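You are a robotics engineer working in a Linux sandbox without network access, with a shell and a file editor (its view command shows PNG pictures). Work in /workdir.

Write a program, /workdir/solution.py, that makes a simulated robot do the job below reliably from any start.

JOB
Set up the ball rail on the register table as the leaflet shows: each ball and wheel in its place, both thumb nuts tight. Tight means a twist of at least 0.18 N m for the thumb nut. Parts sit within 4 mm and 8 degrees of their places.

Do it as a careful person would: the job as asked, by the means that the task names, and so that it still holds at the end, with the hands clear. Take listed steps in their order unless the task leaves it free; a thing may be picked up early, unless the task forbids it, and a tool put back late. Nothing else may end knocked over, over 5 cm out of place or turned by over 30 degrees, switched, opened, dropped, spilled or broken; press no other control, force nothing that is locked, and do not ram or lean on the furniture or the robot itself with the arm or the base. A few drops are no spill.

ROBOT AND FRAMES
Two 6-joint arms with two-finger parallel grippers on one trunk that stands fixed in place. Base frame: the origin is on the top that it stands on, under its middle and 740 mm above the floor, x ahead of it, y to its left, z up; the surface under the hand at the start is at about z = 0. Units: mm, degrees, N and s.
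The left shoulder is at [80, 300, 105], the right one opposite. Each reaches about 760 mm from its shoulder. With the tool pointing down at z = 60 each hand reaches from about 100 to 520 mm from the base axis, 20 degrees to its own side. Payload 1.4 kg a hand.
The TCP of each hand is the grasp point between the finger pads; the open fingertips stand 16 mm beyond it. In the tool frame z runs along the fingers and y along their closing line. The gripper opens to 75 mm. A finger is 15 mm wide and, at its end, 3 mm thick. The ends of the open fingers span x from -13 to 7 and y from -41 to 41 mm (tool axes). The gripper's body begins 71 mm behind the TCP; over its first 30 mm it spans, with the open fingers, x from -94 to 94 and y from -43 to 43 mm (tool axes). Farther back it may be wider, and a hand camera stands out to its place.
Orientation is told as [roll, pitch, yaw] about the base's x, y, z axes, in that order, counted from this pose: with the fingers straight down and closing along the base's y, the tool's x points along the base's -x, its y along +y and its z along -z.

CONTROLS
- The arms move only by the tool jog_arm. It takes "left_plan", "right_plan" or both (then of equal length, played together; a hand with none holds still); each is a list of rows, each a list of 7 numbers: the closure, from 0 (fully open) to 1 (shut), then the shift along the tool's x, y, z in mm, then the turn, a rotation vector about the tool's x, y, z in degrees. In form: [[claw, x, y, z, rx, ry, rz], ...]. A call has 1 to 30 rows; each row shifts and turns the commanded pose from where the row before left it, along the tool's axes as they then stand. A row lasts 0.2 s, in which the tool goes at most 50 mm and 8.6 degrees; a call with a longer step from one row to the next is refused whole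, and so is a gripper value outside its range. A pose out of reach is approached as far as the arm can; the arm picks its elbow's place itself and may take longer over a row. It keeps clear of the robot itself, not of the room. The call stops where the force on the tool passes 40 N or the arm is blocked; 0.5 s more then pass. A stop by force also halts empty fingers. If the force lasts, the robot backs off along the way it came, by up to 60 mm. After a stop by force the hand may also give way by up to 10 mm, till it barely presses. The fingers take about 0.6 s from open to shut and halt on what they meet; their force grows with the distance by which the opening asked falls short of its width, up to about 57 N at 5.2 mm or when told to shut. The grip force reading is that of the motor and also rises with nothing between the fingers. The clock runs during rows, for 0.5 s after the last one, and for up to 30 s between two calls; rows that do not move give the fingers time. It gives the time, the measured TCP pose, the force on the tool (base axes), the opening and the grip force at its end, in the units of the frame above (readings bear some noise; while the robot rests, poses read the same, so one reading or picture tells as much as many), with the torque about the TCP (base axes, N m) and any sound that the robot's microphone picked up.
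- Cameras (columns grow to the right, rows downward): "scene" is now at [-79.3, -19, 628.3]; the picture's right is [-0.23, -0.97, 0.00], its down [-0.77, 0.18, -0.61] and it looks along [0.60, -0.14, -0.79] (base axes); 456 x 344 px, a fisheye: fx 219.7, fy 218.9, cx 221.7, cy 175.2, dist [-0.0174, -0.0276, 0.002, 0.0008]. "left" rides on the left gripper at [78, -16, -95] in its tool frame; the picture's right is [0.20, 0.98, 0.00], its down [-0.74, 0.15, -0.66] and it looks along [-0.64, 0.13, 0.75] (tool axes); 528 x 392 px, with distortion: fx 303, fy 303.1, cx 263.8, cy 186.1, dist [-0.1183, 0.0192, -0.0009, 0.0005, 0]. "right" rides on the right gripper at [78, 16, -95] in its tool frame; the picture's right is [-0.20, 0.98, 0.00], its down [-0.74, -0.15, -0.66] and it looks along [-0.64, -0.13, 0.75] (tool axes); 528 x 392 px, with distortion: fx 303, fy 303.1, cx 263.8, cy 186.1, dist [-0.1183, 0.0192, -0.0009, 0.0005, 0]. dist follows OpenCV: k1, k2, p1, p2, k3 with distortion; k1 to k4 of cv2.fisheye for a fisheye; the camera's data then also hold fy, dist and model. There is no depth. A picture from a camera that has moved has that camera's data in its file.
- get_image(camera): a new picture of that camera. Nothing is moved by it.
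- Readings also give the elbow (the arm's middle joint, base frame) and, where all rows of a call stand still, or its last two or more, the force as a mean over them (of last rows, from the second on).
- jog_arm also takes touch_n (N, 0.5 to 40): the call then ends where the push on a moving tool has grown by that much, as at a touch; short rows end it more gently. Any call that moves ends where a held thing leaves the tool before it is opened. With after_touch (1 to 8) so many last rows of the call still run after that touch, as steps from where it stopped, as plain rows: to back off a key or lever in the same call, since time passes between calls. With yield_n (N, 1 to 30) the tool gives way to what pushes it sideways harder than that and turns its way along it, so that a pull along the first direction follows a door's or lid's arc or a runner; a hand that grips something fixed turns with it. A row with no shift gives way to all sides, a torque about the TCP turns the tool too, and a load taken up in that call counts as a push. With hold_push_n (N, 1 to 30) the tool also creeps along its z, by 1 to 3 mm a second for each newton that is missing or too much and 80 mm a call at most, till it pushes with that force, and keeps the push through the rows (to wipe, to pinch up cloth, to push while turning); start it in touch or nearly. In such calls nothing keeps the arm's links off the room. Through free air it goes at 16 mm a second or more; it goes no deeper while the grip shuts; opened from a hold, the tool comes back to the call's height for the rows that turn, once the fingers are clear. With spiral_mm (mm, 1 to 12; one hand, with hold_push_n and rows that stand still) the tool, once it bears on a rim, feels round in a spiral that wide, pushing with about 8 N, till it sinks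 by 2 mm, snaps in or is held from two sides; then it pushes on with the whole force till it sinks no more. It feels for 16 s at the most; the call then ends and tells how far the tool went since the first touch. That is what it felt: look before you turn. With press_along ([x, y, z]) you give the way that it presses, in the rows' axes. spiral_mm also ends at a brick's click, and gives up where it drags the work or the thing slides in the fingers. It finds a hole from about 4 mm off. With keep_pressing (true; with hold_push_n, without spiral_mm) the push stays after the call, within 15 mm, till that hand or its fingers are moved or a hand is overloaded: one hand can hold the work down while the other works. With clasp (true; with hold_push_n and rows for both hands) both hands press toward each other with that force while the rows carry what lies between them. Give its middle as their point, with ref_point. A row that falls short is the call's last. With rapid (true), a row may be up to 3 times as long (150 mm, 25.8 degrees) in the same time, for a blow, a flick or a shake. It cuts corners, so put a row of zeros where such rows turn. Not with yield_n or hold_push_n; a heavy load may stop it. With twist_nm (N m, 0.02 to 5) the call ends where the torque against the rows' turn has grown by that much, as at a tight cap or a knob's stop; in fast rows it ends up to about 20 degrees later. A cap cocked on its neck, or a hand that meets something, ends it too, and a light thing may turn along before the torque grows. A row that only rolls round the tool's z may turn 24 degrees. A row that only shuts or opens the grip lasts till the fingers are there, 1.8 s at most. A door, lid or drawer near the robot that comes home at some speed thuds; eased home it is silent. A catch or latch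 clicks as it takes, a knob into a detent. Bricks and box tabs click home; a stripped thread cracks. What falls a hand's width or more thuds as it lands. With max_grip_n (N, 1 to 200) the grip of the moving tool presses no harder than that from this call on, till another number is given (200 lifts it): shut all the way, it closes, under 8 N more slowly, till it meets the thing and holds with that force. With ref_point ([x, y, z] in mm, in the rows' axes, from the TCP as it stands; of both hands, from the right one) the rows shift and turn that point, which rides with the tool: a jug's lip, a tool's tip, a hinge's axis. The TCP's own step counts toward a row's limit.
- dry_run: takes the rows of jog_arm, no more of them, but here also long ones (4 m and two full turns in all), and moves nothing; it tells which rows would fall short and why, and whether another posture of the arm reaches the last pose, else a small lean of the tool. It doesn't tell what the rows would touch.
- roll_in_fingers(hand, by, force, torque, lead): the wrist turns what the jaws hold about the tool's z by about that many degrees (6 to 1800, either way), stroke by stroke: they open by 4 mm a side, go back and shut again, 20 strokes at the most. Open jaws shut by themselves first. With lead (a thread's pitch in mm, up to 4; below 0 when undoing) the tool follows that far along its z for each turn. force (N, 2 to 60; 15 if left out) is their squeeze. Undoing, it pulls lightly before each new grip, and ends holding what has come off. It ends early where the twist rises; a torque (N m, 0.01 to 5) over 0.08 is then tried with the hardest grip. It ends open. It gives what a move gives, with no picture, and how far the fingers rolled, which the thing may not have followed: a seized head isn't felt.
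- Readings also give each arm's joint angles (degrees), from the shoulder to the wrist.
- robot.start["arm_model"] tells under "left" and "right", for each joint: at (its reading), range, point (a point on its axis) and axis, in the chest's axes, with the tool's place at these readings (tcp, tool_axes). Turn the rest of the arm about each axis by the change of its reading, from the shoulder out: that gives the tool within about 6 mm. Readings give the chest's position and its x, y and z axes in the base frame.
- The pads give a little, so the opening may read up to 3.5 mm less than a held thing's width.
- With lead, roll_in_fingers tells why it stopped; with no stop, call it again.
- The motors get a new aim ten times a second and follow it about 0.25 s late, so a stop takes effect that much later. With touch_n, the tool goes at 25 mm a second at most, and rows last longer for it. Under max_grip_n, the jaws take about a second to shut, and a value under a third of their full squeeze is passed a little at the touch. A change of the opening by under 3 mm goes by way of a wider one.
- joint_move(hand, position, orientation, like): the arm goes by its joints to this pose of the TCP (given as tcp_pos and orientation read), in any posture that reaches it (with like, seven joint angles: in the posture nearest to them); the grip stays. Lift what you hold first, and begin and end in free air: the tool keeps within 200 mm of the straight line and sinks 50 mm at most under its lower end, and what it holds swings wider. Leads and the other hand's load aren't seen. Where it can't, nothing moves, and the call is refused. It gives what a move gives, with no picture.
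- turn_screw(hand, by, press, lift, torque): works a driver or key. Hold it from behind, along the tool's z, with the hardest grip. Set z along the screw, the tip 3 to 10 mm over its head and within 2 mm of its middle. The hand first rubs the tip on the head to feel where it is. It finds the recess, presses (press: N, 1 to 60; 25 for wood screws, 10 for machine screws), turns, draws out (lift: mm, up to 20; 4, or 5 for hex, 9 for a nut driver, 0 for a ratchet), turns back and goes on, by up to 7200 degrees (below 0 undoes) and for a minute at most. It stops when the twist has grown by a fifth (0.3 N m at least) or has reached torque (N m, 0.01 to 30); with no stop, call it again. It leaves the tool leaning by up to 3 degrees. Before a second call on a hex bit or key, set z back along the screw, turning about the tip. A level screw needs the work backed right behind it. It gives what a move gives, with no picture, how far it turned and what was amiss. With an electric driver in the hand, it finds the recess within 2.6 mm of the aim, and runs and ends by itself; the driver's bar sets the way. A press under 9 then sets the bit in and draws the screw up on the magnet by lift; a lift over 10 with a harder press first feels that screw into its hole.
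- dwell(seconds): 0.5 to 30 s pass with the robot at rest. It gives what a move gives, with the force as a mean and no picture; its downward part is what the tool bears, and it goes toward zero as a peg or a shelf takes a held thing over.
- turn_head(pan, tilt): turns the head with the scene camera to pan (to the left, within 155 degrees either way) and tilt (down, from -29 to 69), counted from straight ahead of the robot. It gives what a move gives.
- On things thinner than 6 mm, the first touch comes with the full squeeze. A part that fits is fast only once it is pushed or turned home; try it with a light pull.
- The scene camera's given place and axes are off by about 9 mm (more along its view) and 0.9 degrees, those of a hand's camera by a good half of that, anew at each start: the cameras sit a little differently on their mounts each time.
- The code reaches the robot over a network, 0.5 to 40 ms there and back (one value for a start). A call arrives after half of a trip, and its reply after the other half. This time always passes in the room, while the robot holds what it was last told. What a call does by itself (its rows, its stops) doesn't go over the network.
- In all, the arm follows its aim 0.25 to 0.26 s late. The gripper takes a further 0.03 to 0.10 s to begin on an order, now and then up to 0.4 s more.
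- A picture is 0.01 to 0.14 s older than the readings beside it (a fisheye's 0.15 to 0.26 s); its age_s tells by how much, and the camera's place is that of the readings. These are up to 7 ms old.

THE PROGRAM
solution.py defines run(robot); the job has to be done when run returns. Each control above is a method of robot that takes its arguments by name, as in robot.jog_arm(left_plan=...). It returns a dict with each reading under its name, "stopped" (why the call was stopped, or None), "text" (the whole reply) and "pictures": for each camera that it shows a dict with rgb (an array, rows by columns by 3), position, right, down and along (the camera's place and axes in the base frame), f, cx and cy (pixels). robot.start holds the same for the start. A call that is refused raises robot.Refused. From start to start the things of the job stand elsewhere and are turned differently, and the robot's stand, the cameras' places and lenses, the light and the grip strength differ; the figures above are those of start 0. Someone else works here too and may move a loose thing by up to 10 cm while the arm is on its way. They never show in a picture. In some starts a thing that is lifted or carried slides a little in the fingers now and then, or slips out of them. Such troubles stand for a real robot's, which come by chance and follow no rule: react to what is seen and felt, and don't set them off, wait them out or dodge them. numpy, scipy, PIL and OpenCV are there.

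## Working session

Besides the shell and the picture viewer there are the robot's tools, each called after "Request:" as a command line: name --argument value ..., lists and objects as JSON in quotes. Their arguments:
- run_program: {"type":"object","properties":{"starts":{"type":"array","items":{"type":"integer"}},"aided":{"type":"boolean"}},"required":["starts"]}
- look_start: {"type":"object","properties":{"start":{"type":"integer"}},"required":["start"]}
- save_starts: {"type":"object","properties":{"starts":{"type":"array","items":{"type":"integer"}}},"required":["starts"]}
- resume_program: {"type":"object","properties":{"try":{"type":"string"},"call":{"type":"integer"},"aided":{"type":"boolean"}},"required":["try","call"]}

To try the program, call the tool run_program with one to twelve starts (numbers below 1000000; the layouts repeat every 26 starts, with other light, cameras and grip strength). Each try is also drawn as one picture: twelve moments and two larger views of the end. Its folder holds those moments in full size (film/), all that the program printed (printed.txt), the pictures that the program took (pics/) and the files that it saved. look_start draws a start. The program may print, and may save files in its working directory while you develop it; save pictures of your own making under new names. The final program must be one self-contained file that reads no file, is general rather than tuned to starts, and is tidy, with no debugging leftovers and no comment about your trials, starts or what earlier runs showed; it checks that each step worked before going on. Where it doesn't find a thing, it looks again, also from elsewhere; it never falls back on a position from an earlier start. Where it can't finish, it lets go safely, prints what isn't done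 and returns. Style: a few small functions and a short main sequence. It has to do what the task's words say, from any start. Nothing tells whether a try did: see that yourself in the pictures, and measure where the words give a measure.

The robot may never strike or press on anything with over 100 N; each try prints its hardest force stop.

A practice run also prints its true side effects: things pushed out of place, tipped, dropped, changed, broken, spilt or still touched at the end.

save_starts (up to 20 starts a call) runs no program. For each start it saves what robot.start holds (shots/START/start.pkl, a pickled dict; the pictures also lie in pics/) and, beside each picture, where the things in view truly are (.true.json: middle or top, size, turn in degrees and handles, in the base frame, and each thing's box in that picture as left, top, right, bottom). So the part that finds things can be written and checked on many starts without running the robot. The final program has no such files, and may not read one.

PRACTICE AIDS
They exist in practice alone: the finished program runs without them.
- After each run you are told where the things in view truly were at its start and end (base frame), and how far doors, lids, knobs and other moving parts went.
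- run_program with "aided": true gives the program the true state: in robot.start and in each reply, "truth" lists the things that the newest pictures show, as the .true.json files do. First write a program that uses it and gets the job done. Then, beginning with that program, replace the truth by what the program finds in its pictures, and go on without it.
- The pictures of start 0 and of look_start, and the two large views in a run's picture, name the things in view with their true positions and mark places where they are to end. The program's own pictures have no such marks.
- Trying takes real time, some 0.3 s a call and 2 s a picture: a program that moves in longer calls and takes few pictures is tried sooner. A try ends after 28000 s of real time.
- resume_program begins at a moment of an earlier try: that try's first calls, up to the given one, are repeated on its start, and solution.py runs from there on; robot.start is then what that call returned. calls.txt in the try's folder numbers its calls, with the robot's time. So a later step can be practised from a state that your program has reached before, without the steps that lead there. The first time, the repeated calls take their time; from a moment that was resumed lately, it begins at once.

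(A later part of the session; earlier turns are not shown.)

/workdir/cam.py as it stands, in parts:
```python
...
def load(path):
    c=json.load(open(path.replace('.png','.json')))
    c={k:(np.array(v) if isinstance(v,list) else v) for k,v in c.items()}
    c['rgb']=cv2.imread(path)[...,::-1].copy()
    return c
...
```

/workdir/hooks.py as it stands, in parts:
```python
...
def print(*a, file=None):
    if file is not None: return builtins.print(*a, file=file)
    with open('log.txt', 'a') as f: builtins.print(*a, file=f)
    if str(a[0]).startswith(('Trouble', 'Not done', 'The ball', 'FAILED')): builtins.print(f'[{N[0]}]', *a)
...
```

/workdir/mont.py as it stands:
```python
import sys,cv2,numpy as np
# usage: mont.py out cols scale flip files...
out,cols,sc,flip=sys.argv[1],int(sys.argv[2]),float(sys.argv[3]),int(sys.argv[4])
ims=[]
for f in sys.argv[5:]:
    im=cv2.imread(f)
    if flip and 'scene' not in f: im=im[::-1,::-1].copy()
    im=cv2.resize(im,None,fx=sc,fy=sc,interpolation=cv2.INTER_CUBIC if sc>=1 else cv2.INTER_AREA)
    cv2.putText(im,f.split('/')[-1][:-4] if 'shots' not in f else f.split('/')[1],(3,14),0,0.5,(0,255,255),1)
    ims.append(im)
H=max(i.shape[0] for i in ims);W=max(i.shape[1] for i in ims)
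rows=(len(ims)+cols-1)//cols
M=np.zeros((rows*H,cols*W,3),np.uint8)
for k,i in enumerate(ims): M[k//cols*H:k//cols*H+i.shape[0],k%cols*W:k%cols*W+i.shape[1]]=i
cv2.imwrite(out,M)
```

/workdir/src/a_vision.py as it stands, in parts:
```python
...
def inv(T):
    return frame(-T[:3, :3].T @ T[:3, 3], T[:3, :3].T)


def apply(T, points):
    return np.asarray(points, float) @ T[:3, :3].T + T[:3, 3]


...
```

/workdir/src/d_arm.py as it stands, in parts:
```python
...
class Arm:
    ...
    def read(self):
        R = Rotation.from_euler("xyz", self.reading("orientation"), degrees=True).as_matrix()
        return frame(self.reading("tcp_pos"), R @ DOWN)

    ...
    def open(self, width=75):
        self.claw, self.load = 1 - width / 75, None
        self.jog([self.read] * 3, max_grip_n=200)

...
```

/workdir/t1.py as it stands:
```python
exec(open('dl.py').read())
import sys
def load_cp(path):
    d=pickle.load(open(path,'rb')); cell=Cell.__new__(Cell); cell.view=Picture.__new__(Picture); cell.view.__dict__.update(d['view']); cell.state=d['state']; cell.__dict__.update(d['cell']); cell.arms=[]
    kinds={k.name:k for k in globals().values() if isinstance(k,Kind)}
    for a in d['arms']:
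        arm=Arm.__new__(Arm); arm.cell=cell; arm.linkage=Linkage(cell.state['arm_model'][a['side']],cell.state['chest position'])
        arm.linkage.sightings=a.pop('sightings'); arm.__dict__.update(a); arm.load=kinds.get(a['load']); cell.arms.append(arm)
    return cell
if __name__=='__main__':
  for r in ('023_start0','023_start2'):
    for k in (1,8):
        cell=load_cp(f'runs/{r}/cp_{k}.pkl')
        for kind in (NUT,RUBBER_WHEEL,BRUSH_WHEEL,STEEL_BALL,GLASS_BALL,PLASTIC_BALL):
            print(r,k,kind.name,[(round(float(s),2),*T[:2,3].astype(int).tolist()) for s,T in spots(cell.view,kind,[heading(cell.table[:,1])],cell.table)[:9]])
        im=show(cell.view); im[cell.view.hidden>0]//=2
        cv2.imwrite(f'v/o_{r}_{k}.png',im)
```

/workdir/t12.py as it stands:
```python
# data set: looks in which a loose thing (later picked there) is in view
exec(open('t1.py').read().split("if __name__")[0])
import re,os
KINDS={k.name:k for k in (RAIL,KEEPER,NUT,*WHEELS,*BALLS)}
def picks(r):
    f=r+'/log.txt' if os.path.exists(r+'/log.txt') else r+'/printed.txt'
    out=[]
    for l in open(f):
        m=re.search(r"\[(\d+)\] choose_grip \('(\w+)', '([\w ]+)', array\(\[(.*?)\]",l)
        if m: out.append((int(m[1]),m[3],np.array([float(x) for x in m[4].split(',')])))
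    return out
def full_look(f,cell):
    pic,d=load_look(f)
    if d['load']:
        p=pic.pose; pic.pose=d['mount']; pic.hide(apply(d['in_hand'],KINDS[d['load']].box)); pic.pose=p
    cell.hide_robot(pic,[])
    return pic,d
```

```bash
cd /workdir && python3 - <<'E'
import pickle,numpy as np
np.set_printoptions(precision=2,suppress=True,linewidth=200)
res=pickle.load(open('acc.pkl','rb'))
T=np.array([(x[4],x[5]) for x in res if x[2]==x[3]]);F=np.array([(x[4],x[5]) for x in res if x[2]!=x[3]])
print(np.percentile(T[T[:,1]>.4,0],[1,3,5,10,25,50]), np.sort(F[F[:,1]>.4,0])[-12:], np.percentile(T[T[:,0]>.5,1],[1,3,5,10,25,50]))
E
time OMP_NUM_THREADS=1 python3 t15.py "rubber wheel" "brush wheel" "steel ball" "glass ball" "plastic ball" | cut -c1-200
```

```text
[0.44 0.52 0.54 0.58 0.62 0.67] [0.47 0.47 0.47 0.48 0.48 0.48 0.49 0.49 0.49 0.49 0.52 0.52] [0.   0.03 0.14 0.6  0.92 0.95]
rubber wheel true 299 accepted 253 false 1161 accepted 54
    ('runs/023_start0', 227, 'rubber wheel', None, np.float64(0.547393762654601), np.float32(0.5280533), array([ -6.29, 149.98,  33.96]))
    ('runs/023_start0', 250, 'rubber wheel', None, np.float64(0.5753848907416284), np.float32(0.8366785), array([ 89.33, 112.38,  21.96]))
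    ('runs/023_start0', 310, 'rubber wheel', None, np.float64(0.5310427450119288), np.float32(0.6067453), array([ 88.31, 112.16,  22.02]))
    ('runs/023_start0', 579, 'rubber wheel', None, np.float64(0.6699027869127616), np.float32(0.94774175), array([  0.88, 165.38,  33.71]))
    ('runs/023_start2', 237, 'rubber wheel', None, np.float64(0.5044102827854434), np.float32(0.6812838), array([-272.03, -228.19,   22.08]))
    ('runs/023_start2', 241, 'rubber wheel', None, np.float64(0.5144399973393061), np.float32(0.94933015), array([-273.53, -234.03,   22.1 ]))
    ('runs/023_start2', 241, 'rubber wheel', None, np.float64(0.759193839770157), np.float32(0.49758843), array([-288.71, -275.5 ,   22.17]))
    ('runs/023_start2', 355, 'rubber wheel', None, np.float64(0.5265404987117824), np.float32(0.47417575), array([  1.88, 125.94,  33.91]))
    ('runs/023_start2', 472, 'rubber wheel', None, np.float64(0.6173326131636612), np.float32(0.94461054), array([  0.18, 165.39,  33.85]))
    ('runs/024_start11', 114, 'rubber wheel', None, np.float64(0.5576081902777357), np.float32(0.5866806), array([ 85.15, 132.45,  21.94]))
    ('runs/024_start11', 200, 'rubber wheel', None, np.float64(0.5266274396719608), np.float32(0.9586716), array([ 87.75, 133.96,  21.91]))
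    ('runs/024_start11', 338, 'rubber wheel', None, np.float64(0.6155180105735802), np.float32(0.43008402), array([ 29.98, 141.33,  34.16]))
    ('runs/024_start11', 446, 'rubber wheel', None, np.float64(0.6643499794180462), np.float32(0.9418095), array([  0.76, 166.26,  33.75]))
    ('runs/024_start3', 240, 'rubber wheel', None, np.float64(0.5328962150704206), np.float32(0.5429998), array([ -0.77, 150.94,  34.01]))
    ('runs/024_start3', 632, 'rubber wheel', None, np.float64(0.7759899212602185), np.float32(0.96652764), array([ -0.64, 165.  ,  33.87]))
    ('runs/024_start5', 256, 'rubber wheel', None, np.float64(0.5203427735627271), np.float32(0.87836045), array([ 81.22, 124.08,  21.94]))
    ('runs/024_start5', 317, 'rubber wheel', None, np.float64(0.6074146140158228), np.float32(0.8058681), array([ 81.63, 124.14,  21.96]))
    ('runs/024_start5', 428, 'rubber wheel', None, np.float64(0.7857185315016183), np.float32(0.90828073), array([  1.02, 164.89,  33.9 ]))
    ('runs/024_start7', 195, 'rubber wheel', None, np.float64(0.5108457550823207), np.float32(0.9350076), array([104.72, 126.28,  21.87]))
    ('runs/024_start7', 216, 'rubber wheel', None, np.float64(0.5219130542817615), np.float32(0.6485456), array([ -6.21, 150.15,  33.6 ]))
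    ('runs/024_start7', 441, 'rubber wheel', None, np.float64(0.7258034267711251), np.float32(0.94374573), array([ -0.06, 165.13,  33.97]))
    ('runs/027_start10', 87, 'rubber wheel', None, np.float64(0.5130377980633546), np.float32(0.40541568), array([  5.39, 100.77,  33.72]))
    ('runs/027_start10', 314, 'rubber wheel', None, np.float64(0.6524446713998673), np.float32(0.9230017), array([ -0.6 , 162.91,  34.06]))
    ('runs/027_start12', 52, 'rubber wheel', 'thumb nut', np.float64(0.5412161914507384), np.float32(0.8281791), array([115.45,  40.15,  21.95]))
    ('runs/027_start12', 136, 'rubber wheel', None, np.float64(0.5255690422904092), np.float32(0.83531296), array([114.57,  38.35,  22.08]))
    ('runs/027_start12', 162, 'rubber wheel', None, np.float64(0.5076823671265881), np.float32(0.8278202), array([108.7 ,  24.23,  21.75]))
    ('runs/027_start12', 183, 'rubber wheel', None, np.float64(0.7984649370980094), np.float32(0.4403147), array([111.51,  35.18,  21.98]))
    ('runs/027_start12', 262, 'rubber wheel', None, np.float64(0.5045348333199844), np.float32(0.9005829), array([114.25,  38.06,  21.89]))
    ('runs/027_start12', 314, 'rubber wheel', None, np.float64(0.6179542896250391), np.float32(0.95442396), array([  0.33, 167.17,  33.79]))
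    ('runs/027_start13', 729, 'rubber wheel', None, np.float64(0.6906850316015233), np.float32(0.9221483), array([ -1.31, 165.1 ,  33.97]))
    ('runs/027_start15', 134, 'rubber wheel', None, np.float64(0.506379842549728), np.float32(0.4347085), array([  88.04, -186.41,   22.1 ]))
    ('runs/027_start15', 330, 'rubber wheel', None, np.float64(0.6431855034293746), np.float32(0.93393964), array([  0.7 , 166.01,  33.83]))
    ('runs/027_start16', 302, 'rubber wheel', None, np.float64(0.7555937351971165), np.float32(0.9312962), array([  0.3 , 164.7 ,  34.12]))
    ('runs/027_start17', 114, 'rubber wheel', None, np.float64(0.6351209815436312), np.float32(0.46422508), array([  82.58, -200.54,   22.06]))
    ('runs/027_start17', 116, 'rubber wheel', None, np.float64(0.5316940371685467), np.float32(0.67781156), array([92.07, 62.24, 21.69]))
    ('runs/027_start17', 136, 'rubber wheel', 'thumb nut', np.float64(0.5291908790572459), np.float32(0.54208946), array([100.63,  75.43,  21.99]))
    ('runs/027_start17', 297, 'rubber wheel', 'thumb nut', np.float64(0.5590664636468917), np.float32(0.5700082), array([100.57,  97.74,  22.11]))
    ('runs/027_start17', 354, 'rubber wheel', None, np.float64(0.6796910872148667), np.float32(0.9395231), array([  0.6 , 165.8 ,  33.88]))
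    ('runs/027_start18', 310, 'rubber wheel', None, np.float64(0.6365260502082282), np.float32(0.94287354), array([ -1.18, 165.37,  33.8 ]))
    ('runs/027_start4', 231, 'rubber wheel', None, np.float64(0.5247627996979584), np.float32(0.5584461), array([ -0.59, 151.  ,  33.8 ]))
    ('runs/027_start4', 254, 'rubber wheel', 'thumb nut', np.float64(0.5114366661836547), np.float32(0.6125465), array([117.38,  90.46,  22.01]))
    ('runs/027_start4', 323, 'rubber wheel', None, np.float64(0.7125970095045272), np.float32(0.9239907), array([  1.46, 165.78,  33.54]))
    ('runs/027_start6', 23, 'rubber wheel', None, np.float64(0.683352135656939), np.float32(0.71878684), array([-179.01,  398.53,   21.87]))
    ('runs/027_start6', 50, 'rubber wheel', None, np.float64(0.5666977711857849), np.float32(0.80780065), array([ 94.03, 210.54,  21.93]))
    ('runs/027_start6', 302, 'rubber wheel', None, np.float64(0.5739236474318398), np.float32(0.93547356), array([  0.96, 165.46,  33.85]))
    ('runs/027_start63', 248, 'rubber wheel', None, np.float64(0.5651153978735501), np.float32(0.9327862), array([ 79.96, 125.61,  21.99]))
    ('runs/027_start63', 271, 'rubber wheel', None, np.float64(0.6749687715651096), np.float32(0.617953), array([ 46.8 , 162.96,  21.8 ]))
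    ('runs/027_start63', 319, 'rubber wheel', None, np.float64(0.6528394590475295), np.float32(0.9227143), array([  0.8 , 165.84,  33.53]))
    ('runs/027_start8', 162, 'rubber wheel', 'thumb nut', np.float64(0.5205388122271752), np.float32(0.5580751), array([ 99.3 , 116.58,  22.08]))
    ('runs/027_start8', 338, 'rubber wheel', None, np.float64(0.5469553937526705), np.float32(0.43088013), array([ -5.43, 150.68,  33.91]))
    ('runs/027_start8', 362, 'rubber wheel', None, np.float64(0.5128858305905512), np.float32(0.9387316), array([ 10.42, 102.92,  34.02]))
    ('runs/027_start8', 444, 'rubber wheel', None, np.float64(0.7769201533275466), np.float32(0.92503333), array([  1.13, 165.32,  34.25]))
    ('runs/027_start9', 291, 'rubber wheel', None, np.float64(0.7701085208850866), np.float32(0.6346364), array([-292.44,  153.68,   22.21]))
    ('runs/027_start9', 352, 'rubber wheel', None, np.float64(0.6769219955636974), np.float32(0.9324223), array([  0.04, 164.6 ,  33.85]))
brush wheel true 417 accepted 367 false 294 accepted 18
    ('runs/023_start0', 603, 'brush wheel', None, np.float64(0.7926010528557687), np.float32(0.9915094), array([  -1.19, -165.21,   34.5 ]))
    ('runs/023_start2', 496, 'brush wheel', None, np.float64(0.7445023665828108), np.float32(0.97231936), array([  -1.35, -165.25,   34.71]))
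    ('runs/024_start11', 482, 'brush wheel', None, np.float64(0.8182821970433956), np.float32(0.98792636), array([  -0.36, -165.09,   34.73]))
    ('runs/024_start3', 655, 'brush wheel', None, np.float64(0.7415379416672513), np.float32(0.9803042), array([  -1.26, -166.42,   34.49]))
    ('runs/024_start5', 452, 'brush wheel', None, np.float64(0.8234172001655652), np.float32(0.98481846), array([  -0.25, -165.55,   34.68]))
    ('runs/024_start7', 468, 'brush wheel', None, np.float64(0.6966510926439419), np.float32(0.978747), array([  -0.53, -165.59,   34.42]))
    ('runs/027_start10', 339, 'brush wheel', None, np.float64(0.8129391165058499), np.float32(0.98103464), array([  -0.14, -166.48,   34.81]))
    ('runs/027_start12', 341, 'brush wheel', None, np.float64(0.8028978307880691), np.float32(0.99034953), array([  -0.88, -165.05,   34.76]))
    ('runs/027_start13', 762, 'brush wheel', None, np.float64(0.6718691104085774), np.float32(0.9777389), array([  -1.3 , -165.02,   34.49]))
    ('runs/027_start15', 364, 'brush wheel', None, np.float64(0.8015323487087962), np.float32(0.9971806), array([   0.56, -165.52,   34.18]))
    ('runs/027_start16', 327, 'brush wheel', None, np.float64(0.7343439141027113), np.float32(0.98678994), array([  -1.15, -165.98,   34.69]))
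    ('runs/027_start17', 378, 'brush wheel', None, np.float64(0.7856827681767831), np.float32(0.9893319), array([   0.47, -165.32,   34.62]))
    ('runs/027_start18', 340, 'brush wheel', None, np.float64(0.7789487105346267), np.float32(0.9904967), array([  -0.69, -166.11,   34.82]))
    ('runs/027_start4', 347, 'brush wheel', None, np.float64(0.7840130374644505), np.float32(0.98570275), array([  -0.27, -165.43,   34.49]))
    ('runs/027_start6', 325, 'brush wheel', None, np.float64(0.7849982539404821), np.float32(0.9952145), array([  -0.8 , -165.65,   34.77]))
    ('runs/027_start63', 347, 'brush wheel', None, np.float64(0.7082802426251267), np.float32(0.97862756), array([  -2.03, -165.98,   34.66]))
    ('runs/027_start8', 467, 'brush wheel', None, np.float64(0.6980010796935809), np.float32(0.9860164), array([   1.05, -165.9 ,   34.45]))
    ('runs/027_start9', 383, 'brush wheel', None, np.float64(0.7631206479051587), np.float32(0.98983514), array([   0.06, -165.48,   34.62]))
steel ball true 58 accepted 47 false 1901 accepted 229
    ('runs/023_start0', 63, 'steel ball', None, np.float32(0.69244975), 0, array([ 1.21, 82.72, 23.  ]))
    ('runs/023_start0', 65, 'steel ball', None, np.float32(0.68783027), 0, array([ 1.23, 82.62, 23.  ]))
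    ('runs/023_start0', 68, 'steel ball', None, np.float32(0.531784), 0, array([-0.59, 90.99, 23.  ]))
    ('runs/023_start0', 88, 'steel ball', None, np.float32(0.6613777), 0, array([ 1.78, 59.19, 23.  ]))
    ('runs/023_start0', 88, 'steel ball', None, np.float32(0.61910737), 0, array([ 1.42, 87.44, 23.  ]))
    ('runs/023_start0', 112, 'steel ball', None, np.float32(0.639227), 0, array([ 1.07, 87.89, 23.  ]))
    ('runs/023_start0', 112, 'steel ball', None, np.float32(0.6636318), 0, array([ 1.51, 58.55, 23.  ]))
    ('runs/023_start0', 114, 'steel ball', None, np.float32(0.6259745), 0, array([ 1.3 , 58.78, 23.  ]))
    ('runs/023_start0', 117, 'steel ball', None, np.float32(0.60244733), 0, array([ 1.15, 48.56, 23.01]))
    ('runs/023_start0', 117, 'steel ball', None, np.float32(0.55408573), 0, array([ 0.64, 81.29, 23.  ]))
    ('runs/023_start0', 137, 'steel ball', None, np.float32(0.70558995), 0, array([ 1.37, 83.02, 23.  ]))
    ('runs/023_start0', 137, 'steel ball', None, np.float32(0.67328185), 0, array([ 1.71, 54.35, 23.  ]))
    ('runs/023_start0', 187, 'steel ball', None, np.float32(0.66817665), 0, array([ 1.  , 53.4 , 22.99]))
    ('runs/023_start0', 187, 'steel ball', None, np.float32(0.6846095), 0, array([ 0.65, 81.7 , 22.99]))
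    ('runs/023_start0', 204, 'steel ball', None, np.float32(0.6986038), 0, array([ 1.35, 83.23, 23.  ]))
    ('runs/023_start0', 204, 'steel ball', None, np.float32(0.65707994), 0, array([ 1.74, 54.9 , 23.  ]))
    ('runs/023_start2', 68, 'steel ball', None, np.float32(0.6705125), 0, array([ 1.56, 82.35, 22.99]))
    ('runs/023_start2', 70, 'steel ball', None, np.float32(0.65023565), 0, array([ 1.96, 82.1 , 23.  ]))
    ('runs/023_start2', 93, 'steel ball', None, np.float32(0.6320321), 0, array([ 2.09, 56.93, 23.  ]))
    ('runs/023_start2', 93, 'steel ball', None, np.float32(0.60341907), 0, array([ 1.73, 85.92, 22.99]))
    ('runs/023_start2', 112, 'steel ball', None, np.float32(0.62463665), 0, array([ 2.13, 57.46, 23.  ]))
    ('runs/023_start2', 112, 'steel ball', None, np.float32(0.57720053), 0, array([ 1.74, 86.09, 23.  ]))
    ('runs/023_start2', 114, 'steel ball', None, np.float32(0.543064), 0, array([ 1.71, 57.02, 22.99]))
    ('runs/023_start2', 133, 'steel ball', None, np.float32(0.62072486), 0, array([ 2.36, 53.76, 22.99]))
    ('runs/023_start2', 133, 'steel ball', None, np.float32(0.62906414), 0, array([ 1.43, 82.47, 22.99]))
    ('runs/023_start2', 135, 'steel ball', None, np.float32(0.5482421), 0, array([ 1.08, 82.13, 22.98]))
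    ('runs/023_start2', 153, 'steel ball', None, np.float32(0.6185037), 0, array([ 1.6 , 82.92, 22.99]))
    ('runs/023_start2', 153, 'steel ball', None, np.float32(0.56973135), 0, array([ 2.37, 54.2 , 22.98]))
    ('runs/023_start2', 155, 'steel ball', None, np.float32(0.55216587), 0, array([ 2.06, 54.21, 22.98]))
    ('runs/023_start2', 157, 'steel ball', None, np.float32(0.53001827), 0, array([ 2.46, 54.63, 22.99]))
    ('runs/023_start2', 181, 'steel ball', None, np.float32(0.5311164), 0, array([ 1.16, 89.49, 22.99]))
    ('runs/023_start2', 181, 'steel ball', None, np.float32(0.53022194), 0, array([ 1.5 , 57.74, 22.99]))
    ('runs/023_start2', 199, 'steel ball', None, np.float32(0.53911597), 0, array([ 2.19, 89.51, 22.99]))
    ('runs/023_start2', 202, 'steel ball', None, np.float32(0.5264644), 0, array([210.85, 176.7 ,  11.02]))
    ('runs/024_start11', 69, 'steel ball', None, np.float32(0.6530673), 0, array([ 1.68, 82.77, 23.  ]))
    ('runs/024_start11', 71, 'steel ball', None, np.float32(0.6675472), 0, array([ 1.88, 82.67, 23.  ]))
    ('runs/024_start11', 91, 'steel ball', None, np.float32(0.6396775), 0, array([ 1.48, 57.74, 23.  ]))
    ('runs/024_start11', 91, 'steel ball', None, np.float32(0.6024235), 0, array([ 1.21, 86.67, 22.99]))
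    ('runs/024_start11', 111, 'steel ball', None, np.float32(0.64196575), 0, array([ 1.79, 58.31, 23.  ]))
    ('runs/024_start11', 130, 'steel ball', None, np.float32(0.64368683), 0, array([ 1.64, 83.79, 22.99]))
    ('runs/024_start11', 130, 'steel ball', None, np.float32(0.62860525), 0, array([ 1.54, 54.31, 23.  ]))
    ('runs/024_start11', 132, 'steel ball', None, np.float32(0.50879025), 0, array([ 1.63, 54.88, 22.98]))
    ('runs/024_start11', 132, 'steel ball', None, np.float32(0.51863843), 0, array([ 1.64, 83.37, 22.99]))
< truncated lines 120-843 >
...ray([-43.65, 127.38,  23.  ]))
    ('runs/027_start17', 139, 'plastic ball', None, np.float32(0.555974), 0, array([-48.41, 132.32,  23.  ]))
    ('runs/027_start17', 156, 'plastic ball', None, np.float32(0.62154514), 0, array([-44.52, 126.1 ,  23.  ]))
    ('runs/027_start17', 178, 'plastic ball', None, np.float32(0.61127794), 0, array([-43.84, 111.39,  22.99]))
    ('runs/027_start17', 181, 'plastic ball', None, np.float32(0.59077466), 0, array([-47.63, 128.46,  23.  ]))
    ('runs/027_start17', 198, 'plastic ball', None, np.float32(0.61515975), 0, array([-45.97, 125.81,  23.  ]))
    ('runs/027_start17', 198, 'plastic ball', None, np.float32(0.8046458), 0, array([  3.  , -31.61,  23.  ]))
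    ('runs/027_start17', 201, 'plastic ball', None, np.float32(0.51714015), 0, array([-41.31, 107.28,  23.07]))
    ('runs/027_start17', 222, 'plastic ball', None, np.float32(0.89945704), 0, array([  1.43, -83.74,  23.  ]))
    ('runs/027_start17', 224, 'plastic ball', None, np.float32(0.8778776), 0, array([  1.29, -24.63,  23.  ]))
    ('runs/027_start17', 224, 'plastic ball', None, np.float32(0.92116505), 0, array([  0.79, -82.32,  23.  ]))
    ('runs/027_start17', 242, 'plastic ball', None, np.float32(0.5916281), 0, array([-44.36, 109.01,  23.  ]))
    ('runs/027_start17', 242, 'plastic ball', None, np.float32(0.91703296), 0, array([  1.81, -25.76,  23.  ]))
    ('runs/027_start17', 242, 'plastic ball', None, np.float32(0.885279), 0, array([  1.24, -83.93,  23.  ]))
    ('runs/027_start17', 272, 'plastic ball', None, np.float32(0.62131155), 0, array([-45.22, 126.25,  23.  ]))
    ('runs/027_start17', 297, 'plastic ball', None, np.float32(0.62992597), 0, array([-42.82, 127.36,  23.  ]))
    ('runs/027_start17', 300, 'plastic ball', None, np.float32(0.62259), 0, array([-41.63, 112.24,  22.99]))
    ('runs/027_start17', 354, 'plastic ball', None, np.float32(0.58890253), 0, array([-45.96, 115.7 ,  23.  ]))
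    ('runs/027_start18', 51, 'plastic ball', None, np.float32(0.59298944), 0, array([-42.92, 110.52,  22.99]))
    ('runs/027_start18', 54, 'plastic ball', None, np.float32(0.5758037), 0, array([-47.59, 131.72,  23.  ]))
    ('runs/027_start18', 70, 'plastic ball', None, np.float32(0.62570167), 0, array([-43.16, 126.8 ,  23.  ]))
    ('runs/027_start18', 115, 'plastic ball', None, np.float32(0.57588506), 0, array([-43.38, 111.04,  22.99]))
    ('runs/027_start18', 118, 'plastic ball', None, np.float32(0.5688158), 0, array([-47.92, 133.02,  23.  ]))
    ('runs/027_start18', 135, 'plastic ball', None, np.float32(0.6228341), 0, array([-44.16, 125.97,  23.  ]))
    ('runs/027_start18', 137, 'plastic ball', None, np.float32(0.5490064), 0, array([-47.71, 129.01,  23.  ]))
    ('runs/027_start18', 154, 'plastic ball', None, np.float32(0.62151587), 0, array([-45.05, 125.71,  23.  ]))
    ('runs/027_start18', 154, 'plastic ball', None, np.float32(0.83942664), 0, array([  2.32, -31.54,  23.  ]))
    ('runs/027_start18', 176, 'plastic ball', None, np.float32(0.55600667), 0, array([-43.5 , 108.21,  23.  ]))
    ('runs/027_start18', 176, 'plastic ball', None, np.float32(0.8890066), 0, array([  2.16, -82.91,  23.  ]))
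    ('runs/027_start18', 176, 'plastic ball', None, np.float32(0.8777937), 0, array([  1.84, -27.43,  22.99]))
    ('runs/027_start18', 178, 'plastic ball', None, np.float32(0.8061448), 0, array([  2.95, -25.5 ,  23.  ]))
    ('runs/027_start18', 195, 'plastic ball', None, np.float32(0.58251894), 0, array([-43.36, 109.65,  22.99]))
    ('runs/027_start18', 195, 'plastic ball', None, np.float32(0.9093047), 0, array([  1.13, -83.14,  23.  ]))
    ('runs/027_start18', 195, 'plastic ball', None, np.float32(0.89868337), 0, array([  1.42, -26.35,  23.  ]))
    ('runs/027_start18', 198, 'plastic ball', None, np.float32(0.62750715), 0, array([-42.19, 137.21,  23.  ]))
    ('runs/027_start18', 222, 'plastic ball', None, np.float32(0.6225712), 0, array([-44.36, 125.82,  23.  ]))
    ('runs/027_start18', 245, 'plastic ball', None, np.float32(0.62723106), 0, array([-43.21, 128.27,  23.  ]))
    ('runs/027_start18', 268, 'plastic ball', None, np.float32(0.52246475), 0, array([-49.57, 110.24,  22.99]))
    ('runs/027_start18', 310, 'plastic ball', None, np.float32(0.5959811), 0, array([-45.03, 115.05,  22.99]))
    ('runs/027_start4', 50, 'plastic ball', None, np.float32(0.59064215), 0, array([-43.88, 110.27,  22.99]))
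    ('runs/027_start4', 53, 'plastic ball', None, np.float32(0.57596517), 0, array([-48.04, 129.62,  23.  ]))
    ('runs/027_start4', 69, 'plastic ball', None, np.float32(0.59294325), 0, array([-42.76, 125.05,  23.  ]))
    ('runs/027_start4', 72, 'plastic ball', None, np.float32(0.5783195), 0, array([-41.11, 105.84,  23.02]))
    ('runs/027_start4', 92, 'plastic ball', None, np.float32(0.530683), 0, array([-41.  ,  98.77,  23.  ]))
    ('runs/027_start4', 115, 'plastic ball', None, np.float32(0.5920164), 0, array([-43.98, 110.39,  22.99]))
    ('runs/027_start4', 118, 'plastic ball', None, np.float32(0.6359766), 0, array([-40.7, 131.4,  23. ]))
    ('runs/027_start4', 143, 'plastic ball', None, np.float32(0.56859905), 0, array([-48.34, 128.2 ,  23.  ]))
    ('runs/027_start4', 159, 'plastic ball', None, np.float32(0.87671494), 0, array([  2.15, -31.22,  23.  ]))
    ('runs/027_start4', 162, 'plastic ball', None, np.float32(0.7738003), 0, array([  0.88, -23.41,  23.  ]))
    ('runs/027_start4', 184, 'plastic ball', None, np.float32(0.5934439), 0, array([-44.44, 107.83,  23.  ]))
    ('runs/027_start4', 184, 'plastic ball', None, np.float32(0.90020466), 0, array([  1.96, -83.  ,  23.  ]))
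    ('runs/027_start4', 184, 'plastic ball', None, np.float32(0.76186913), 0, array([  3.85, -27.87,  23.  ]))
    ('runs/027_start4', 186, 'plastic ball', None, np.float32(0.77345604), 0, array([  3.82, -24.91,  23.  ]))
    ('runs/027_start4', 186, 'plastic ball', None, np.float32(0.56621975), 0, array([  1.68, -79.42,  23.01]))
    ('runs/027_start4', 203, 'plastic ball', None, np.float32(0.60416806), 0, array([-44.36, 108.63,  23.  ]))
    ('runs/027_start4', 203, 'plastic ball', None, np.float32(0.90992194), 0, array([  1.6 , -26.74,  23.  ]))
    ('runs/027_start4', 203, 'plastic ball', None, np.float32(0.8947725), 0, array([  1.61, -83.36,  23.  ]))
    ('runs/027_start4', 254, 'plastic ball', None, np.float32(0.6275341), 0, array([-43.52, 127.31,  23.  ]))
    ('runs/027_start4', 277, 'plastic ball', None, np.float32(0.52405244), 0, array([-49.81, 110.24,  22.99]))
    ('runs/027_start4', 296, 'plastic ball', None, np.float32(0.58616275), 0, array([-43.84, 109.23,  23.01]))
    ('runs/027_start4', 323, 'plastic ball', None, np.float32(0.5814503), 0, array([-46.49, 111.91,  22.99]))
    ('runs/027_start6', 50, 'plastic ball', None, np.float32(0.57702065), 0, array([-41.82, 109.67,  22.99]))
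    ('runs/027_start6', 53, 'plastic ball', None, np.float32(0.5609846), 0, array([-47.89, 130.83,  23.  ]))
    ('runs/027_start6', 69, 'plastic ball', None, np.float32(0.62296283), 0, array([-42.7 , 125.36,  23.  ]))
    ('runs/027_start6', 93, 'plastic ball', None, np.float32(0.64347446), 0, array([-40.89, 131.71,  23.  ]))
    ('runs/027_start6', 113, 'plastic ball', None, np.float32(0.62386674), 0, array([-43.58, 124.39,  23.  ]))
    ('runs/027_start6', 135, 'plastic ball', None, np.float32(0.60223556), 0, array([-43.39, 111.22,  22.99]))
    ('runs/027_start6', 138, 'plastic ball', None, np.float32(0.53538847), 0, array([-48.11, 128.33,  23.  ]))
    ('runs/027_start6', 154, 'plastic ball', None, np.float32(0.6210572), 0, array([-44.7 , 124.39,  23.  ]))
    ('runs/027_start6', 154, 'plastic ball', None, np.float32(0.84817696), 0, array([  3.01, -32.08,  23.  ]))
    ('runs/027_start6', 177, 'plastic ball', None, np.float32(0.567438), 0, array([-43.41, 108.24,  23.  ]))
    ('runs/027_start6', 177, 'plastic ball', None, np.float32(0.9068945), 0, array([  1.04, -82.99,  23.  ]))
    ('runs/027_start6', 177, 'plastic ball', None, np.float32(0.709483), 0, array([  3.85, -27.99,  23.  ]))
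    ('runs/027_start6', 179, 'plastic ball', None, np.float32(0.8086241), 0, array([  3.34, -25.37,  23.  ]))
    ('runs/027_start6', 201, 'plastic ball', None, np.float32(0.5844012), 0, array([-43.32, 108.99,  23.  ]))
    ('runs/027_start6', 201, 'plastic ball', None, np.float32(0.8805799), 0, array([  1.85, -83.16,  23.  ]))
    ('runs/027_start6', 201, 'plastic ball', None, np.float32(0.91125625), 0, array([  1.38, -26.2 ,  23.  ]))
    ('runs/027_start6', 230, 'plastic ball', None, np.float32(0.6100238), 0, array([-43.97, 124.1 ,  23.  ]))
    ('runs/027_start6', 251, 'plastic ball', None, np.float32(0.6284667), 0, array([-43.21, 126.73,  23.  ]))
    ('runs/027_start6', 254, 'plastic ball', None, np.float32(0.6196878), 0, array([-42.46, 112.22,  23.  ]))
    ('runs/027_start6', 302, 'plastic ball', None, np.float32(0.59046096), 0, array([-44.85, 114.53,  23.  ]))
    ('runs/027_start63', 56, 'plastic ball', None, np.float32(0.5569158), 0, array([-49.22, 130.11,  23.  ]))
    ('runs/027_start63', 72, 'plastic ball', None, np.float32(0.6238886), 0, array([-43.54, 125.39,  23.  ]))
    ('runs/027_start63', 114, 'plastic ball', None, np.float32(0.5460518), 0, array([-48.87, 132.02,  23.  ]))
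    ('runs/027_start63', 131, 'plastic ball', None, np.float32(0.6197784), 0, array([-44.84, 125.08,  23.  ]))
    ('runs/027_start63', 133, 'plastic ball', None, np.float32(0.57558227), 0, array([-48.73, 127.86,  23.  ]))
    ('runs/027_start63', 150, 'plastic ball', None, np.float32(0.6144777), 0, array([-45.71, 124.24,  23.  ]))
    ('runs/027_start63', 171, 'plastic ball', None, np.float32(0.664155), 0, array([-42.24, 108.32,  22.99]))
    ('runs/027_start63', 171, 'plastic ball', None, np.float32(0.89586556), 0, array([  1.51, -83.4 ,  23.  ]))
    ('runs/027_start63', 171, 'plastic ball', None, np.float32(0.91546667), 0, array([  2.17, -26.05,  23.  ]))
    ('runs/027_start63', 173, 'plastic ball', None, np.float32(0.8262542), 0, array([  4.27, -24.2 ,  23.  ]))
    ('runs/027_start63', 173, 'plastic ball', None, np.float32(0.8650662), 0, array([  3.66, -82.18,  23.  ]))
    ('runs/027_start63', 189, 'plastic ball', None, np.float32(0.6034399), 0, array([-42.7 , 109.28,  22.99]))
    ('runs/027_start63', 189, 'plastic ball', None, np.float32(0.90814555), 0, array([  1.7 , -26.11,  23.  ]))
    ('runs/027_start63', 189, 'plastic ball', None, np.float32(0.8683944), 0, array([  1.69, -84.42,  23.  ]))
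    ('runs/027_start63', 217, 'plastic ball', None, np.float32(0.6181624), 0, array([-45.24, 123.7 ,  23.  ]))
    ('runs/027_start63', 248, 'plastic ball', None, np.float32(0.62546706), 0, array([-43.52, 126.26,  23.  ]))
    ('runs/027_start63', 271, 'plastic ball', None, np.float32(0.5071627), 0, array([-49.56, 110.35,  22.99]))
    ('runs/027_start63', 294, 'plastic ball', None, np.float32(0.574224), 0, array([-40.64, 125.49,  23.  ]))
    ('runs/027_start63', 319, 'plastic ball', None, np.float32(0.57374644), 0, array([-46.2 , 112.79,  23.  ]))
    ('runs/027_start8', 146, 'plastic ball', None, np.float32(0.5785313), 0, array([-47.26, 130.15,  23.  ]))
    ('runs/027_start8', 162, 'plastic ball', None, np.float32(0.62680936), 0, array([-43.09, 126.72,  23.  ]))
    ('runs/027_start8', 164, 'plastic ball', None, np.float32(0.5148615), 0, array([-49.16, 140.35,  23.  ]))
    ('runs/027_start8', 171, 'plastic ball', None, np.float32(0.581263), 0, array([-40.99, 106.1 ,  23.  ]))
    ('runs/027_start8', 225, 'plastic ball', None, np.float32(0.63612413), 0, array([-39.9 , 130.57,  23.  ]))
    ('runs/027_start8', 250, 'plastic ball', None, np.float32(0.57805043), 0, array([-47.68, 129.1 ,  23.  ]))
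    ('runs/027_start8', 269, 'plastic ball', None, np.float32(0.87113726), 0, array([  2.47, -30.93,  23.  ]))
    ('runs/027_start8', 272, 'plastic ball', None, np.float32(0.82602346), 0, array([  0.66, -24.42,  23.  ]))
    ('runs/027_start8', 292, 'plastic ball', None, np.float32(0.8859055), 0, array([  1.76, -82.88,  23.  ]))
    ('runs/027_start8', 292, 'plastic ball', None, np.float32(0.87951833), 0, array([  1.79, -25.55,  23.  ]))
    ('runs/027_start8', 294, 'plastic ball', None, np.float32(0.8180874), 0, array([  3.36, -24.85,  23.  ]))
    ('runs/027_start8', 310, 'plastic ball', None, np.float32(0.89739347), 0, array([  1.02, -26.16,  22.99]))
    ('runs/027_start8', 310, 'plastic ball', None, np.float32(0.86998385), 0, array([  1.66, -83.48,  23.  ]))
    ('runs/027_start8', 310, 'plastic ball', None, np.float32(0.89348274), 0, array([  0.78, -55.44,  23.  ]))
    ('runs/027_start8', 360, 'plastic ball', None, np.float32(0.63007367), 0, array([-43.29, 127.01,  23.  ]))
    ('runs/027_start8', 382, 'plastic ball', None, np.float32(0.51779234), 0, array([-49.32, 108.94,  22.98]))
    ('runs/027_start8', 444, 'plastic ball', None, np.float32(0.600025), 0, array([-44.67, 112.27,  22.99]))
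    ('runs/027_start9', 54, 'plastic ball', None, np.float32(0.5852277), 0, array([-47.09, 130.22,  23.  ]))
    ('runs/027_start9', 71, 'plastic ball', None, np.float32(0.5996312), 0, array([-42.05, 125.83,  23.  ]))
    ('runs/027_start9', 74, 'plastic ball', None, np.float32(0.58560824), 0, array([-39.99, 106.87,  23.  ]))
    ('runs/027_start9', 97, 'plastic ball', None, np.float32(0.6333294), 0, array([-40.16, 130.46,  23.  ]))
    ('runs/027_start9', 142, 'plastic ball', None, np.float32(0.5664046), 0, array([-47.41, 128.68,  23.  ]))
    ('runs/027_start9', 158, 'plastic ball', None, np.float32(0.8718124), 0, array([  1.86, -30.85,  23.  ]))
    ('runs/027_start9', 161, 'plastic ball', None, np.float32(0.8191539), 0, array([  0.48, -23.67,  23.  ]))
    ('runs/027_start9', 182, 'plastic ball', None, np.float32(0.5855126), 0, array([-43.26, 107.58,  23.  ]))
    ('runs/027_start9', 182, 'plastic ball', None, np.float32(0.914469), 0, array([  1.43, -83.09,  23.  ]))
    ('runs/027_start9', 182, 'plastic ball', None, np.float32(0.91953933), 0, array([  2.13, -26.06,  22.99]))
    ('runs/027_start9', 184, 'plastic ball', None, np.float32(0.8224497), 0, array([  3.49, -24.97,  22.99]))
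    ('runs/027_start9', 200, 'plastic ball', None, np.float32(0.58665323), 0, array([-43.47, 107.73,  22.99]))
    ('runs/027_start9', 200, 'plastic ball', None, np.float32(0.88920593), 0, array([  1.63, -84.18,  23.  ]))
    ('runs/027_start9', 200, 'plastic ball', None, np.float32(0.9050346), 0, array([  1.37, -26.29,  22.99]))
    ('runs/027_start9', 203, 'plastic ball', None, np.float32(0.5479611), 0, array([-41.84, 138.84,  22.99]))
    ('runs/027_start9', 266, 'plastic ball', None, np.float32(0.62758994), 0, array([-42.99, 128.11,  23.  ]))
    ('runs/027_start9', 291, 'plastic ball', None, np.float32(0.51594067), 0, array([-49.5 , 108.85,  22.98]))
    ('runs/027_start9', 325, 'plastic ball', None, np.float32(0.5124227), 0, array([-42.44, 102.99,  22.99]))
    ('runs/027_start9', 352, 'plastic ball', None, np.float32(0.5957591), 0, array([-45.32, 112.91,  23.  ]))
real	2m44.116s
user	5m8.465s
sys	0m15.756s
```

```bash
cd /workdir && cat > t16.py <<'E'
exec(open('t12.py').read())
res=pickle.load(open('acc.pkl','rb')); cells={}; tools={}
rows=[]
for r,n,name,true,share,col,p in res:
    if r not in cells: cells[r]=load_cp(r+'/cp_1.pkl')
    if (r,n) not in tools: tools[r,n]=pickle.load(open(f'{r}/look{n:03d}.pkl','rb'))['tool']
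    w=apply(cells[r].table,p); q=apply(inv(tools[r,n]),w); d=np.hypot(q[0]+20,q[1])
    seat=abs(p[0])<8 and (abs(p[1])<95 if 'ball' in name else abs(abs(p[1])-165)<5)
    if not seat and (col>.4 or 'ball' in name): rows.append((name,true==name,share,d,p,r,n,true))
for name in sorted({x[0] for x in rows}):
    for lab,f in (('near',lambda d:d<60),('far',lambda d:d>=60)):
        T=[x[2] for x in rows if x[0]==name and x[1] and f(x[3])]; F=sorted([x for x in rows if x[0]==name and not x[1] and f(x[3])],key=lambda x:-x[2])
        print(name,lab,len(T),np.sort(T)[:6],np.median(T).round(2),'| false',len(F),[(round(float(x[2]),2),*x[4][:2].astype(int).tolist(),x[7] or '') for x in F[:7]])
E
python3 t16.py
```

```text
brush wheel near 23 [0.54 0.55 0.59 0.75 0.76 0.77] 0.83 | false 1 [(0.3, -3, 459, '')]
brush wheel far 352 [0.3  0.31 0.33 0.36 0.44 0.45] 0.76 | false 111 [(0.45, 98, -96, ''), (0.34, -8, 460, ''), (0.29, 81, -96, ''), (0.27, 250, 345, ''), (0.26, 9, 429, ''), (0.26, 79, -94, ''), (0.26, -2, 463, '')]
glass ball near 41 [0.94 0.94 0.94 0.94 0.94 0.94] 0.95 | false 9 [(0.2, 9, 21, ''), (0.19, 8, 21, ''), (0.19, 8, 22, ''), (0.17, 9, 20, ''), (-0.0, -25, 53, ''), (-0.0, -20, 0, ''), (-0.0, -21, 59, '')]
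glass ball far 70 [0.2  0.21 0.21 0.22 0.25 0.3 ] 0.85 | false 734 [(0.84, -111, -248, ''), (0.82, -109, -245, ''), (0.74, -111, 224, ''), (0.73, 316, 431, ''), (0.72, 301, 428, ''), (0.53, 282, 463, ''), (0.53, 271, 453, '')]
plastic ball near 107 [0.45 0.72 0.8  0.83 0.84 0.84] 0.89 | false 141 [(0.64, -41, 124, ''), (0.63, -42, 128, ''), (0.63, -42, 127, ''), (0.63, -43, 127, ''), (0.63, -42, 127, ''), (0.63, -43, 127, ''), (0.63, -42, 127, '')]
plastic ball far 233 [0.18 0.19 0.21 0.23 0.24 0.26] 0.81 | false 865 [(0.67, -42, 123, ''), (0.66, -42, 108, ''), (0.66, -42, 123, ''), (0.65, -42, 105, ''), (0.64, -40, 131, ''), (0.64, -40, 131, ''), (0.64, -40, 130, '')]
rubber wheel near 49 [0.74 0.76 0.79 0.8  0.81 0.81] 0.91 | false 149 [(0.5, 0, -170, ''), (0.48, 0, -172, ''), (0.45, 0, -171, ''), (0.44, 16, -113, ''), (0.44, 0, 152, ''), (0.44, -1, -172, ''), (0.44, 1, 151, '')]
rubber wheel far 204 [0.52 0.55 0.56 0.58 0.58 0.6 ] 0.86 | false 517 [(0.8, 111, 35, ''), (0.77, -292, 153, ''), (0.76, -288, -275, ''), (0.68, -179, 398, ''), (0.67, 46, 162, ''), (0.64, 82, -200, ''), (0.62, 29, 141, '')]
steel ball near 35 [0.62 0.63 0.67 0.67 0.67 0.68] 0.71 | false 253 [(0.61, -129, 21, 'thumb nut'), (0.6, -128, 19, 'thumb nut'), (0.6, -126, 20, 'thumb nut'), (0.59, -127, 18, 'thumb nut'), (0.58, -173, -49, 'thumb nut'), (0.58, -127, 19, 'thumb nut'), (0.51, -128, 21, 'thumb nut')]
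steel ball far 23 [0.23 0.28 0.3  0.33 0.36 0.37] 0.51 | false 1353 [(0.64, -129, 27, ''), (0.62, 35, 224, ''), (0.62, 31, 227, ''), (0.62, 35, 227, ''), (0.59, 36, 224, ''), (0.57, 88, 205, ''), (0.53, 126, 171, '')]
```

```bash
cd /workdir && for x in "4 133" "6 193"; do set -- $x; grep -B7 -A6 "^   \[$2\] ! stopped" runs/027_start$1/printed.txt | cut -c1-160; grep "^\[$(($2-2))\]\|^\[$(($2-1))\]\|^\[$2\]\|^\[$(($2+1))\]\|^\[$(($2+2))\]\|^\[$(($2-3))\]" runs/027_start$1/moves.txt; echo; done; grep "^\[163\]\|^\[161\]" runs/027_start8/moves.txt; grep "^\[57\]\|^\[5[56]\]" runs/027_start16/moves.txt;  sed -n '/\[381\]/,/\[404\]/p' runs/027_start8/printed.txt | cut -c1-150
```

```text
   [118] fit sight n=1772 share 0.66 step [-0.59 -0.82  0.4  -0.27  0.35 -0.06]
   [118] ball examine_green share 0.95 step [-0.66 -0.77 -0.  ]
   [120] choose_grip ('left', 'glass ball', array([156.77, 185.34,  16.  ]), 'lean 0 roll 15')
   [123] fit sight n=1772 share 0.57 step [ 0.23  0.24 -0.27 -0.09  0.11  0.  ]
   [123] ball pick_green share 0.94 step [ 0.66 -0.38  0.  ]
   [129] ball measure_held_green share 0.82 step [-0.38 -0.08 -0.32]
   [129] fit sight n=1772 share 0.77 step [ 0.94  0.68 -0.02  0.07  0.    0.21]
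   [133] ! stopped in row 3 (left hand): the held thing left the tool; the commanded pose is now the measured one
Trouble: the left arm was stopped in row 3 (left hand): the held thing left the tool; the commanded pose is now the measured one
   [141] fit sight n=1772 share 0.72 step [ 0.3  -0.4   0.1  -0.06  0.09 -0.25]
   [141] ball in_place_green share 0.89 step [-1.27 -1.3   0.  ]
   [141] in_place ('glass ball', True)
#### checkpoint 4 call 141 t=188.0 real=343
   [143] fit sight n=1772 share 0.75 step [-0.15 -0.11  0.32  0.1  -0.06  0.07]
[130] l move<put_ball goal [265.1   6.2  53.1] [ -0.  -0. -90.] miss [-1.  -0.3 -1.  -0.2 -0.2 -0. ] F [-0.4  0.9  0.2] w 20.7
[131] l move<put_ball goal [265.1   6.2  43.1] [ -0.  -0. -90.] miss [-0.4 -0.8 -0.5 -0.1 -0.2 -0.1] F [-1.2  0.8  3.2] w 20.7
[133] l move<let_go goal [265.    6.8  78.7] [ -0.   0. -90.] miss [ 0.6 -1.  26.9 -0.4 -0.4 -0. ] F [-0.3  0.  -0.2] w 31.6
[135] l move<let_go goal [264.5   7.6  86.9] [ -0.   1. -90.] miss [ 0.6 -1.3  4.2 -0.4 -0.2  0.1] F [0.8 0.5 0.1] w 42.6

   [179] fit sight n=1772 share 0.61 step [-0.51 -0.21  0.38  0.01  0.07  0.14]
   [179] ball examine_red share 0.92 step [-0.38  0.39 -0.  ]
   [180] choose_grip ('right', 'plastic ball', array([ 155.61, -152.38,   16.  ]), 'lean 0 roll 0')
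   [183] fit sight n=1772 share 0.54 step [-0.38  0.08  0.01  0.12  0.    0.06]
   [183] ball pick_red share 0.90 step [0. 0. 0.]
   [189] ball measure_held_red share 0.71 step [0. 0. 0.]
   [189] fit sight n=1772 share 0.72 step [-0.04 -0.05 -0.05  0.04 -0.12 -0.04]
   [193] ! stopped in row 3 (right hand): the held thing left the tool; the commanded pose is now the measured one
Trouble: the right arm was stopped in row 3 (right hand): the held thing left the tool; the commanded pose is now the measured one
   [201] fit sight n=1772 share 0.64 step [ 0.74  0.53  0.23 -0.09  0.07  0.3 ]
   [201] ball in_place_red share 0.90 step [ 1.22 -1.95  0.01]
   [201] in_place ('plastic ball', True)
#### checkpoint 5 call 201 t=280.0 real=475
   [204] fit sight n=1772 share 0.60 step [ 0.4  -1.07 -0.21 -0.13  0.06  0.06]
[190] r move<put_ball goal [ 263.  -104.8   52.7] [ 0.  0. 90.] miss [ 0.1 -0.4 -0.7 -0.4  0.3  0.2] F [-0.4  1.9  0.3] w 20.6
[191] r move<put_ball goal [ 263.  -104.8   42.7] [ 0.  0. 90.] miss [ 0.5 -0.3 -1.8 -0.1 -0.   0.1] F [-1.  -1.1  1.2] w 20.6
[193] r move<let_go goal [ 262.7 -104.    78.4] [-0.  0. 90.] miss [ 1.2  3.1 18.3  0.1 -0.2 -0.1] F [0.2 0.1 0.8] w 30.8
[195] r move<let_go goal [ 261.4 -106.8   95.2] [-0.  0. 90.] miss [-2.  -0.9  2.2  0.2 -0.2 -0. ] F [ 0.4 -0.4  0.7] w 41.9

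[161] l travel<look_at goal [227.2  72.1 100. ] [  0.   0. -54.] miss [-1.4  1.7 -2.   0.3 -0.  -0. ] F [-0.1 -0.6  0.3] w 75.0
[163] l travel<look_at goal [ 94.7 476.6 100. ] [  0.   0. -11.] miss [-45.  124.3  -2.1  -1.5   0.1  14.5] F [0.5 0.2 0.8] w 75.0
[55] l travel<look_at goal [ 91.9 477.1 100. ] [  0.   0. -10.] miss [-2.3 -1.7  2.1 -0.2 -0.  -0. ] F [-0.6  1.6  1.5] w 75.0
[57] l travel<look_at goal [136.6 137.1 100. ] [  0.   0. -65.] miss [  23.6 -258.4   -0.6    0.3    1.1  -41. ] F [0.2 0.1 0.9] w 75.0
```

```bash
cd /workdir && ls runs/027_start8/f38[2-6]* runs/027_start8/f400* runs/027_start13/f02[3-9]*| xargs -n1 basename | tr '\n' ' '; grep "^\[38[0-9]\]" runs/027_start8/moves.txt; python3 mont.py v/a.png 2 0.8 0 runs/027_start8/f382*examine*.jpg runs/027_start8/f386*pick*.jpg $(ls runs/027_start13/f023*examine*.jpg|head -1) $(ls runs/027_start13/f027*pick*.jpg | head -1)
```

```text
f023_027_examine_blue.jpg f023_028_examine_blue.jpg f023_029_examine_blue.jpg f027_030_pick_blue.jpg f027_031_pick_blue.jpg f027_032_pick_blue.jpg f382_212_sight.jpg f382_213_examine_black.jpg f386_214_sight.jpg f386_215_pick_black.jpg [380] l travel<park goal [290. 370. 115.] [0. 0. 0.] miss [0.8 0.3 2.2 0.7 0.2 0. ] F [-2.3 -1.5 -2.2] w 37.3
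[381] r travel<look_at goal [105.6 -37.7 100. ] [ 0.  0. 80.] miss [-2.1  1.7  1.5 -0.2 -0.2  0. ] F [-0.2 -5.  -2.5] w 75.0
[384] r travel<pick goal [109.7 -21.2  62.3] [ 0.  0. 80.] miss [ 1.  -0.9 -4.  -0.1 -0.1 -0.1] F [1.3 0.4 2. ] w 27.6
[388] r move<let_go goal [109.5 -21.8  99.8] [ 0.  0. 80.] miss [ 0.2 -1.8  3.4  0.3 -0.1  0. ] F [ 0.2 -0.8 -1.2] w 52.6ls: cannot access 'runs/027_start8/f400*': No such file or directory
```

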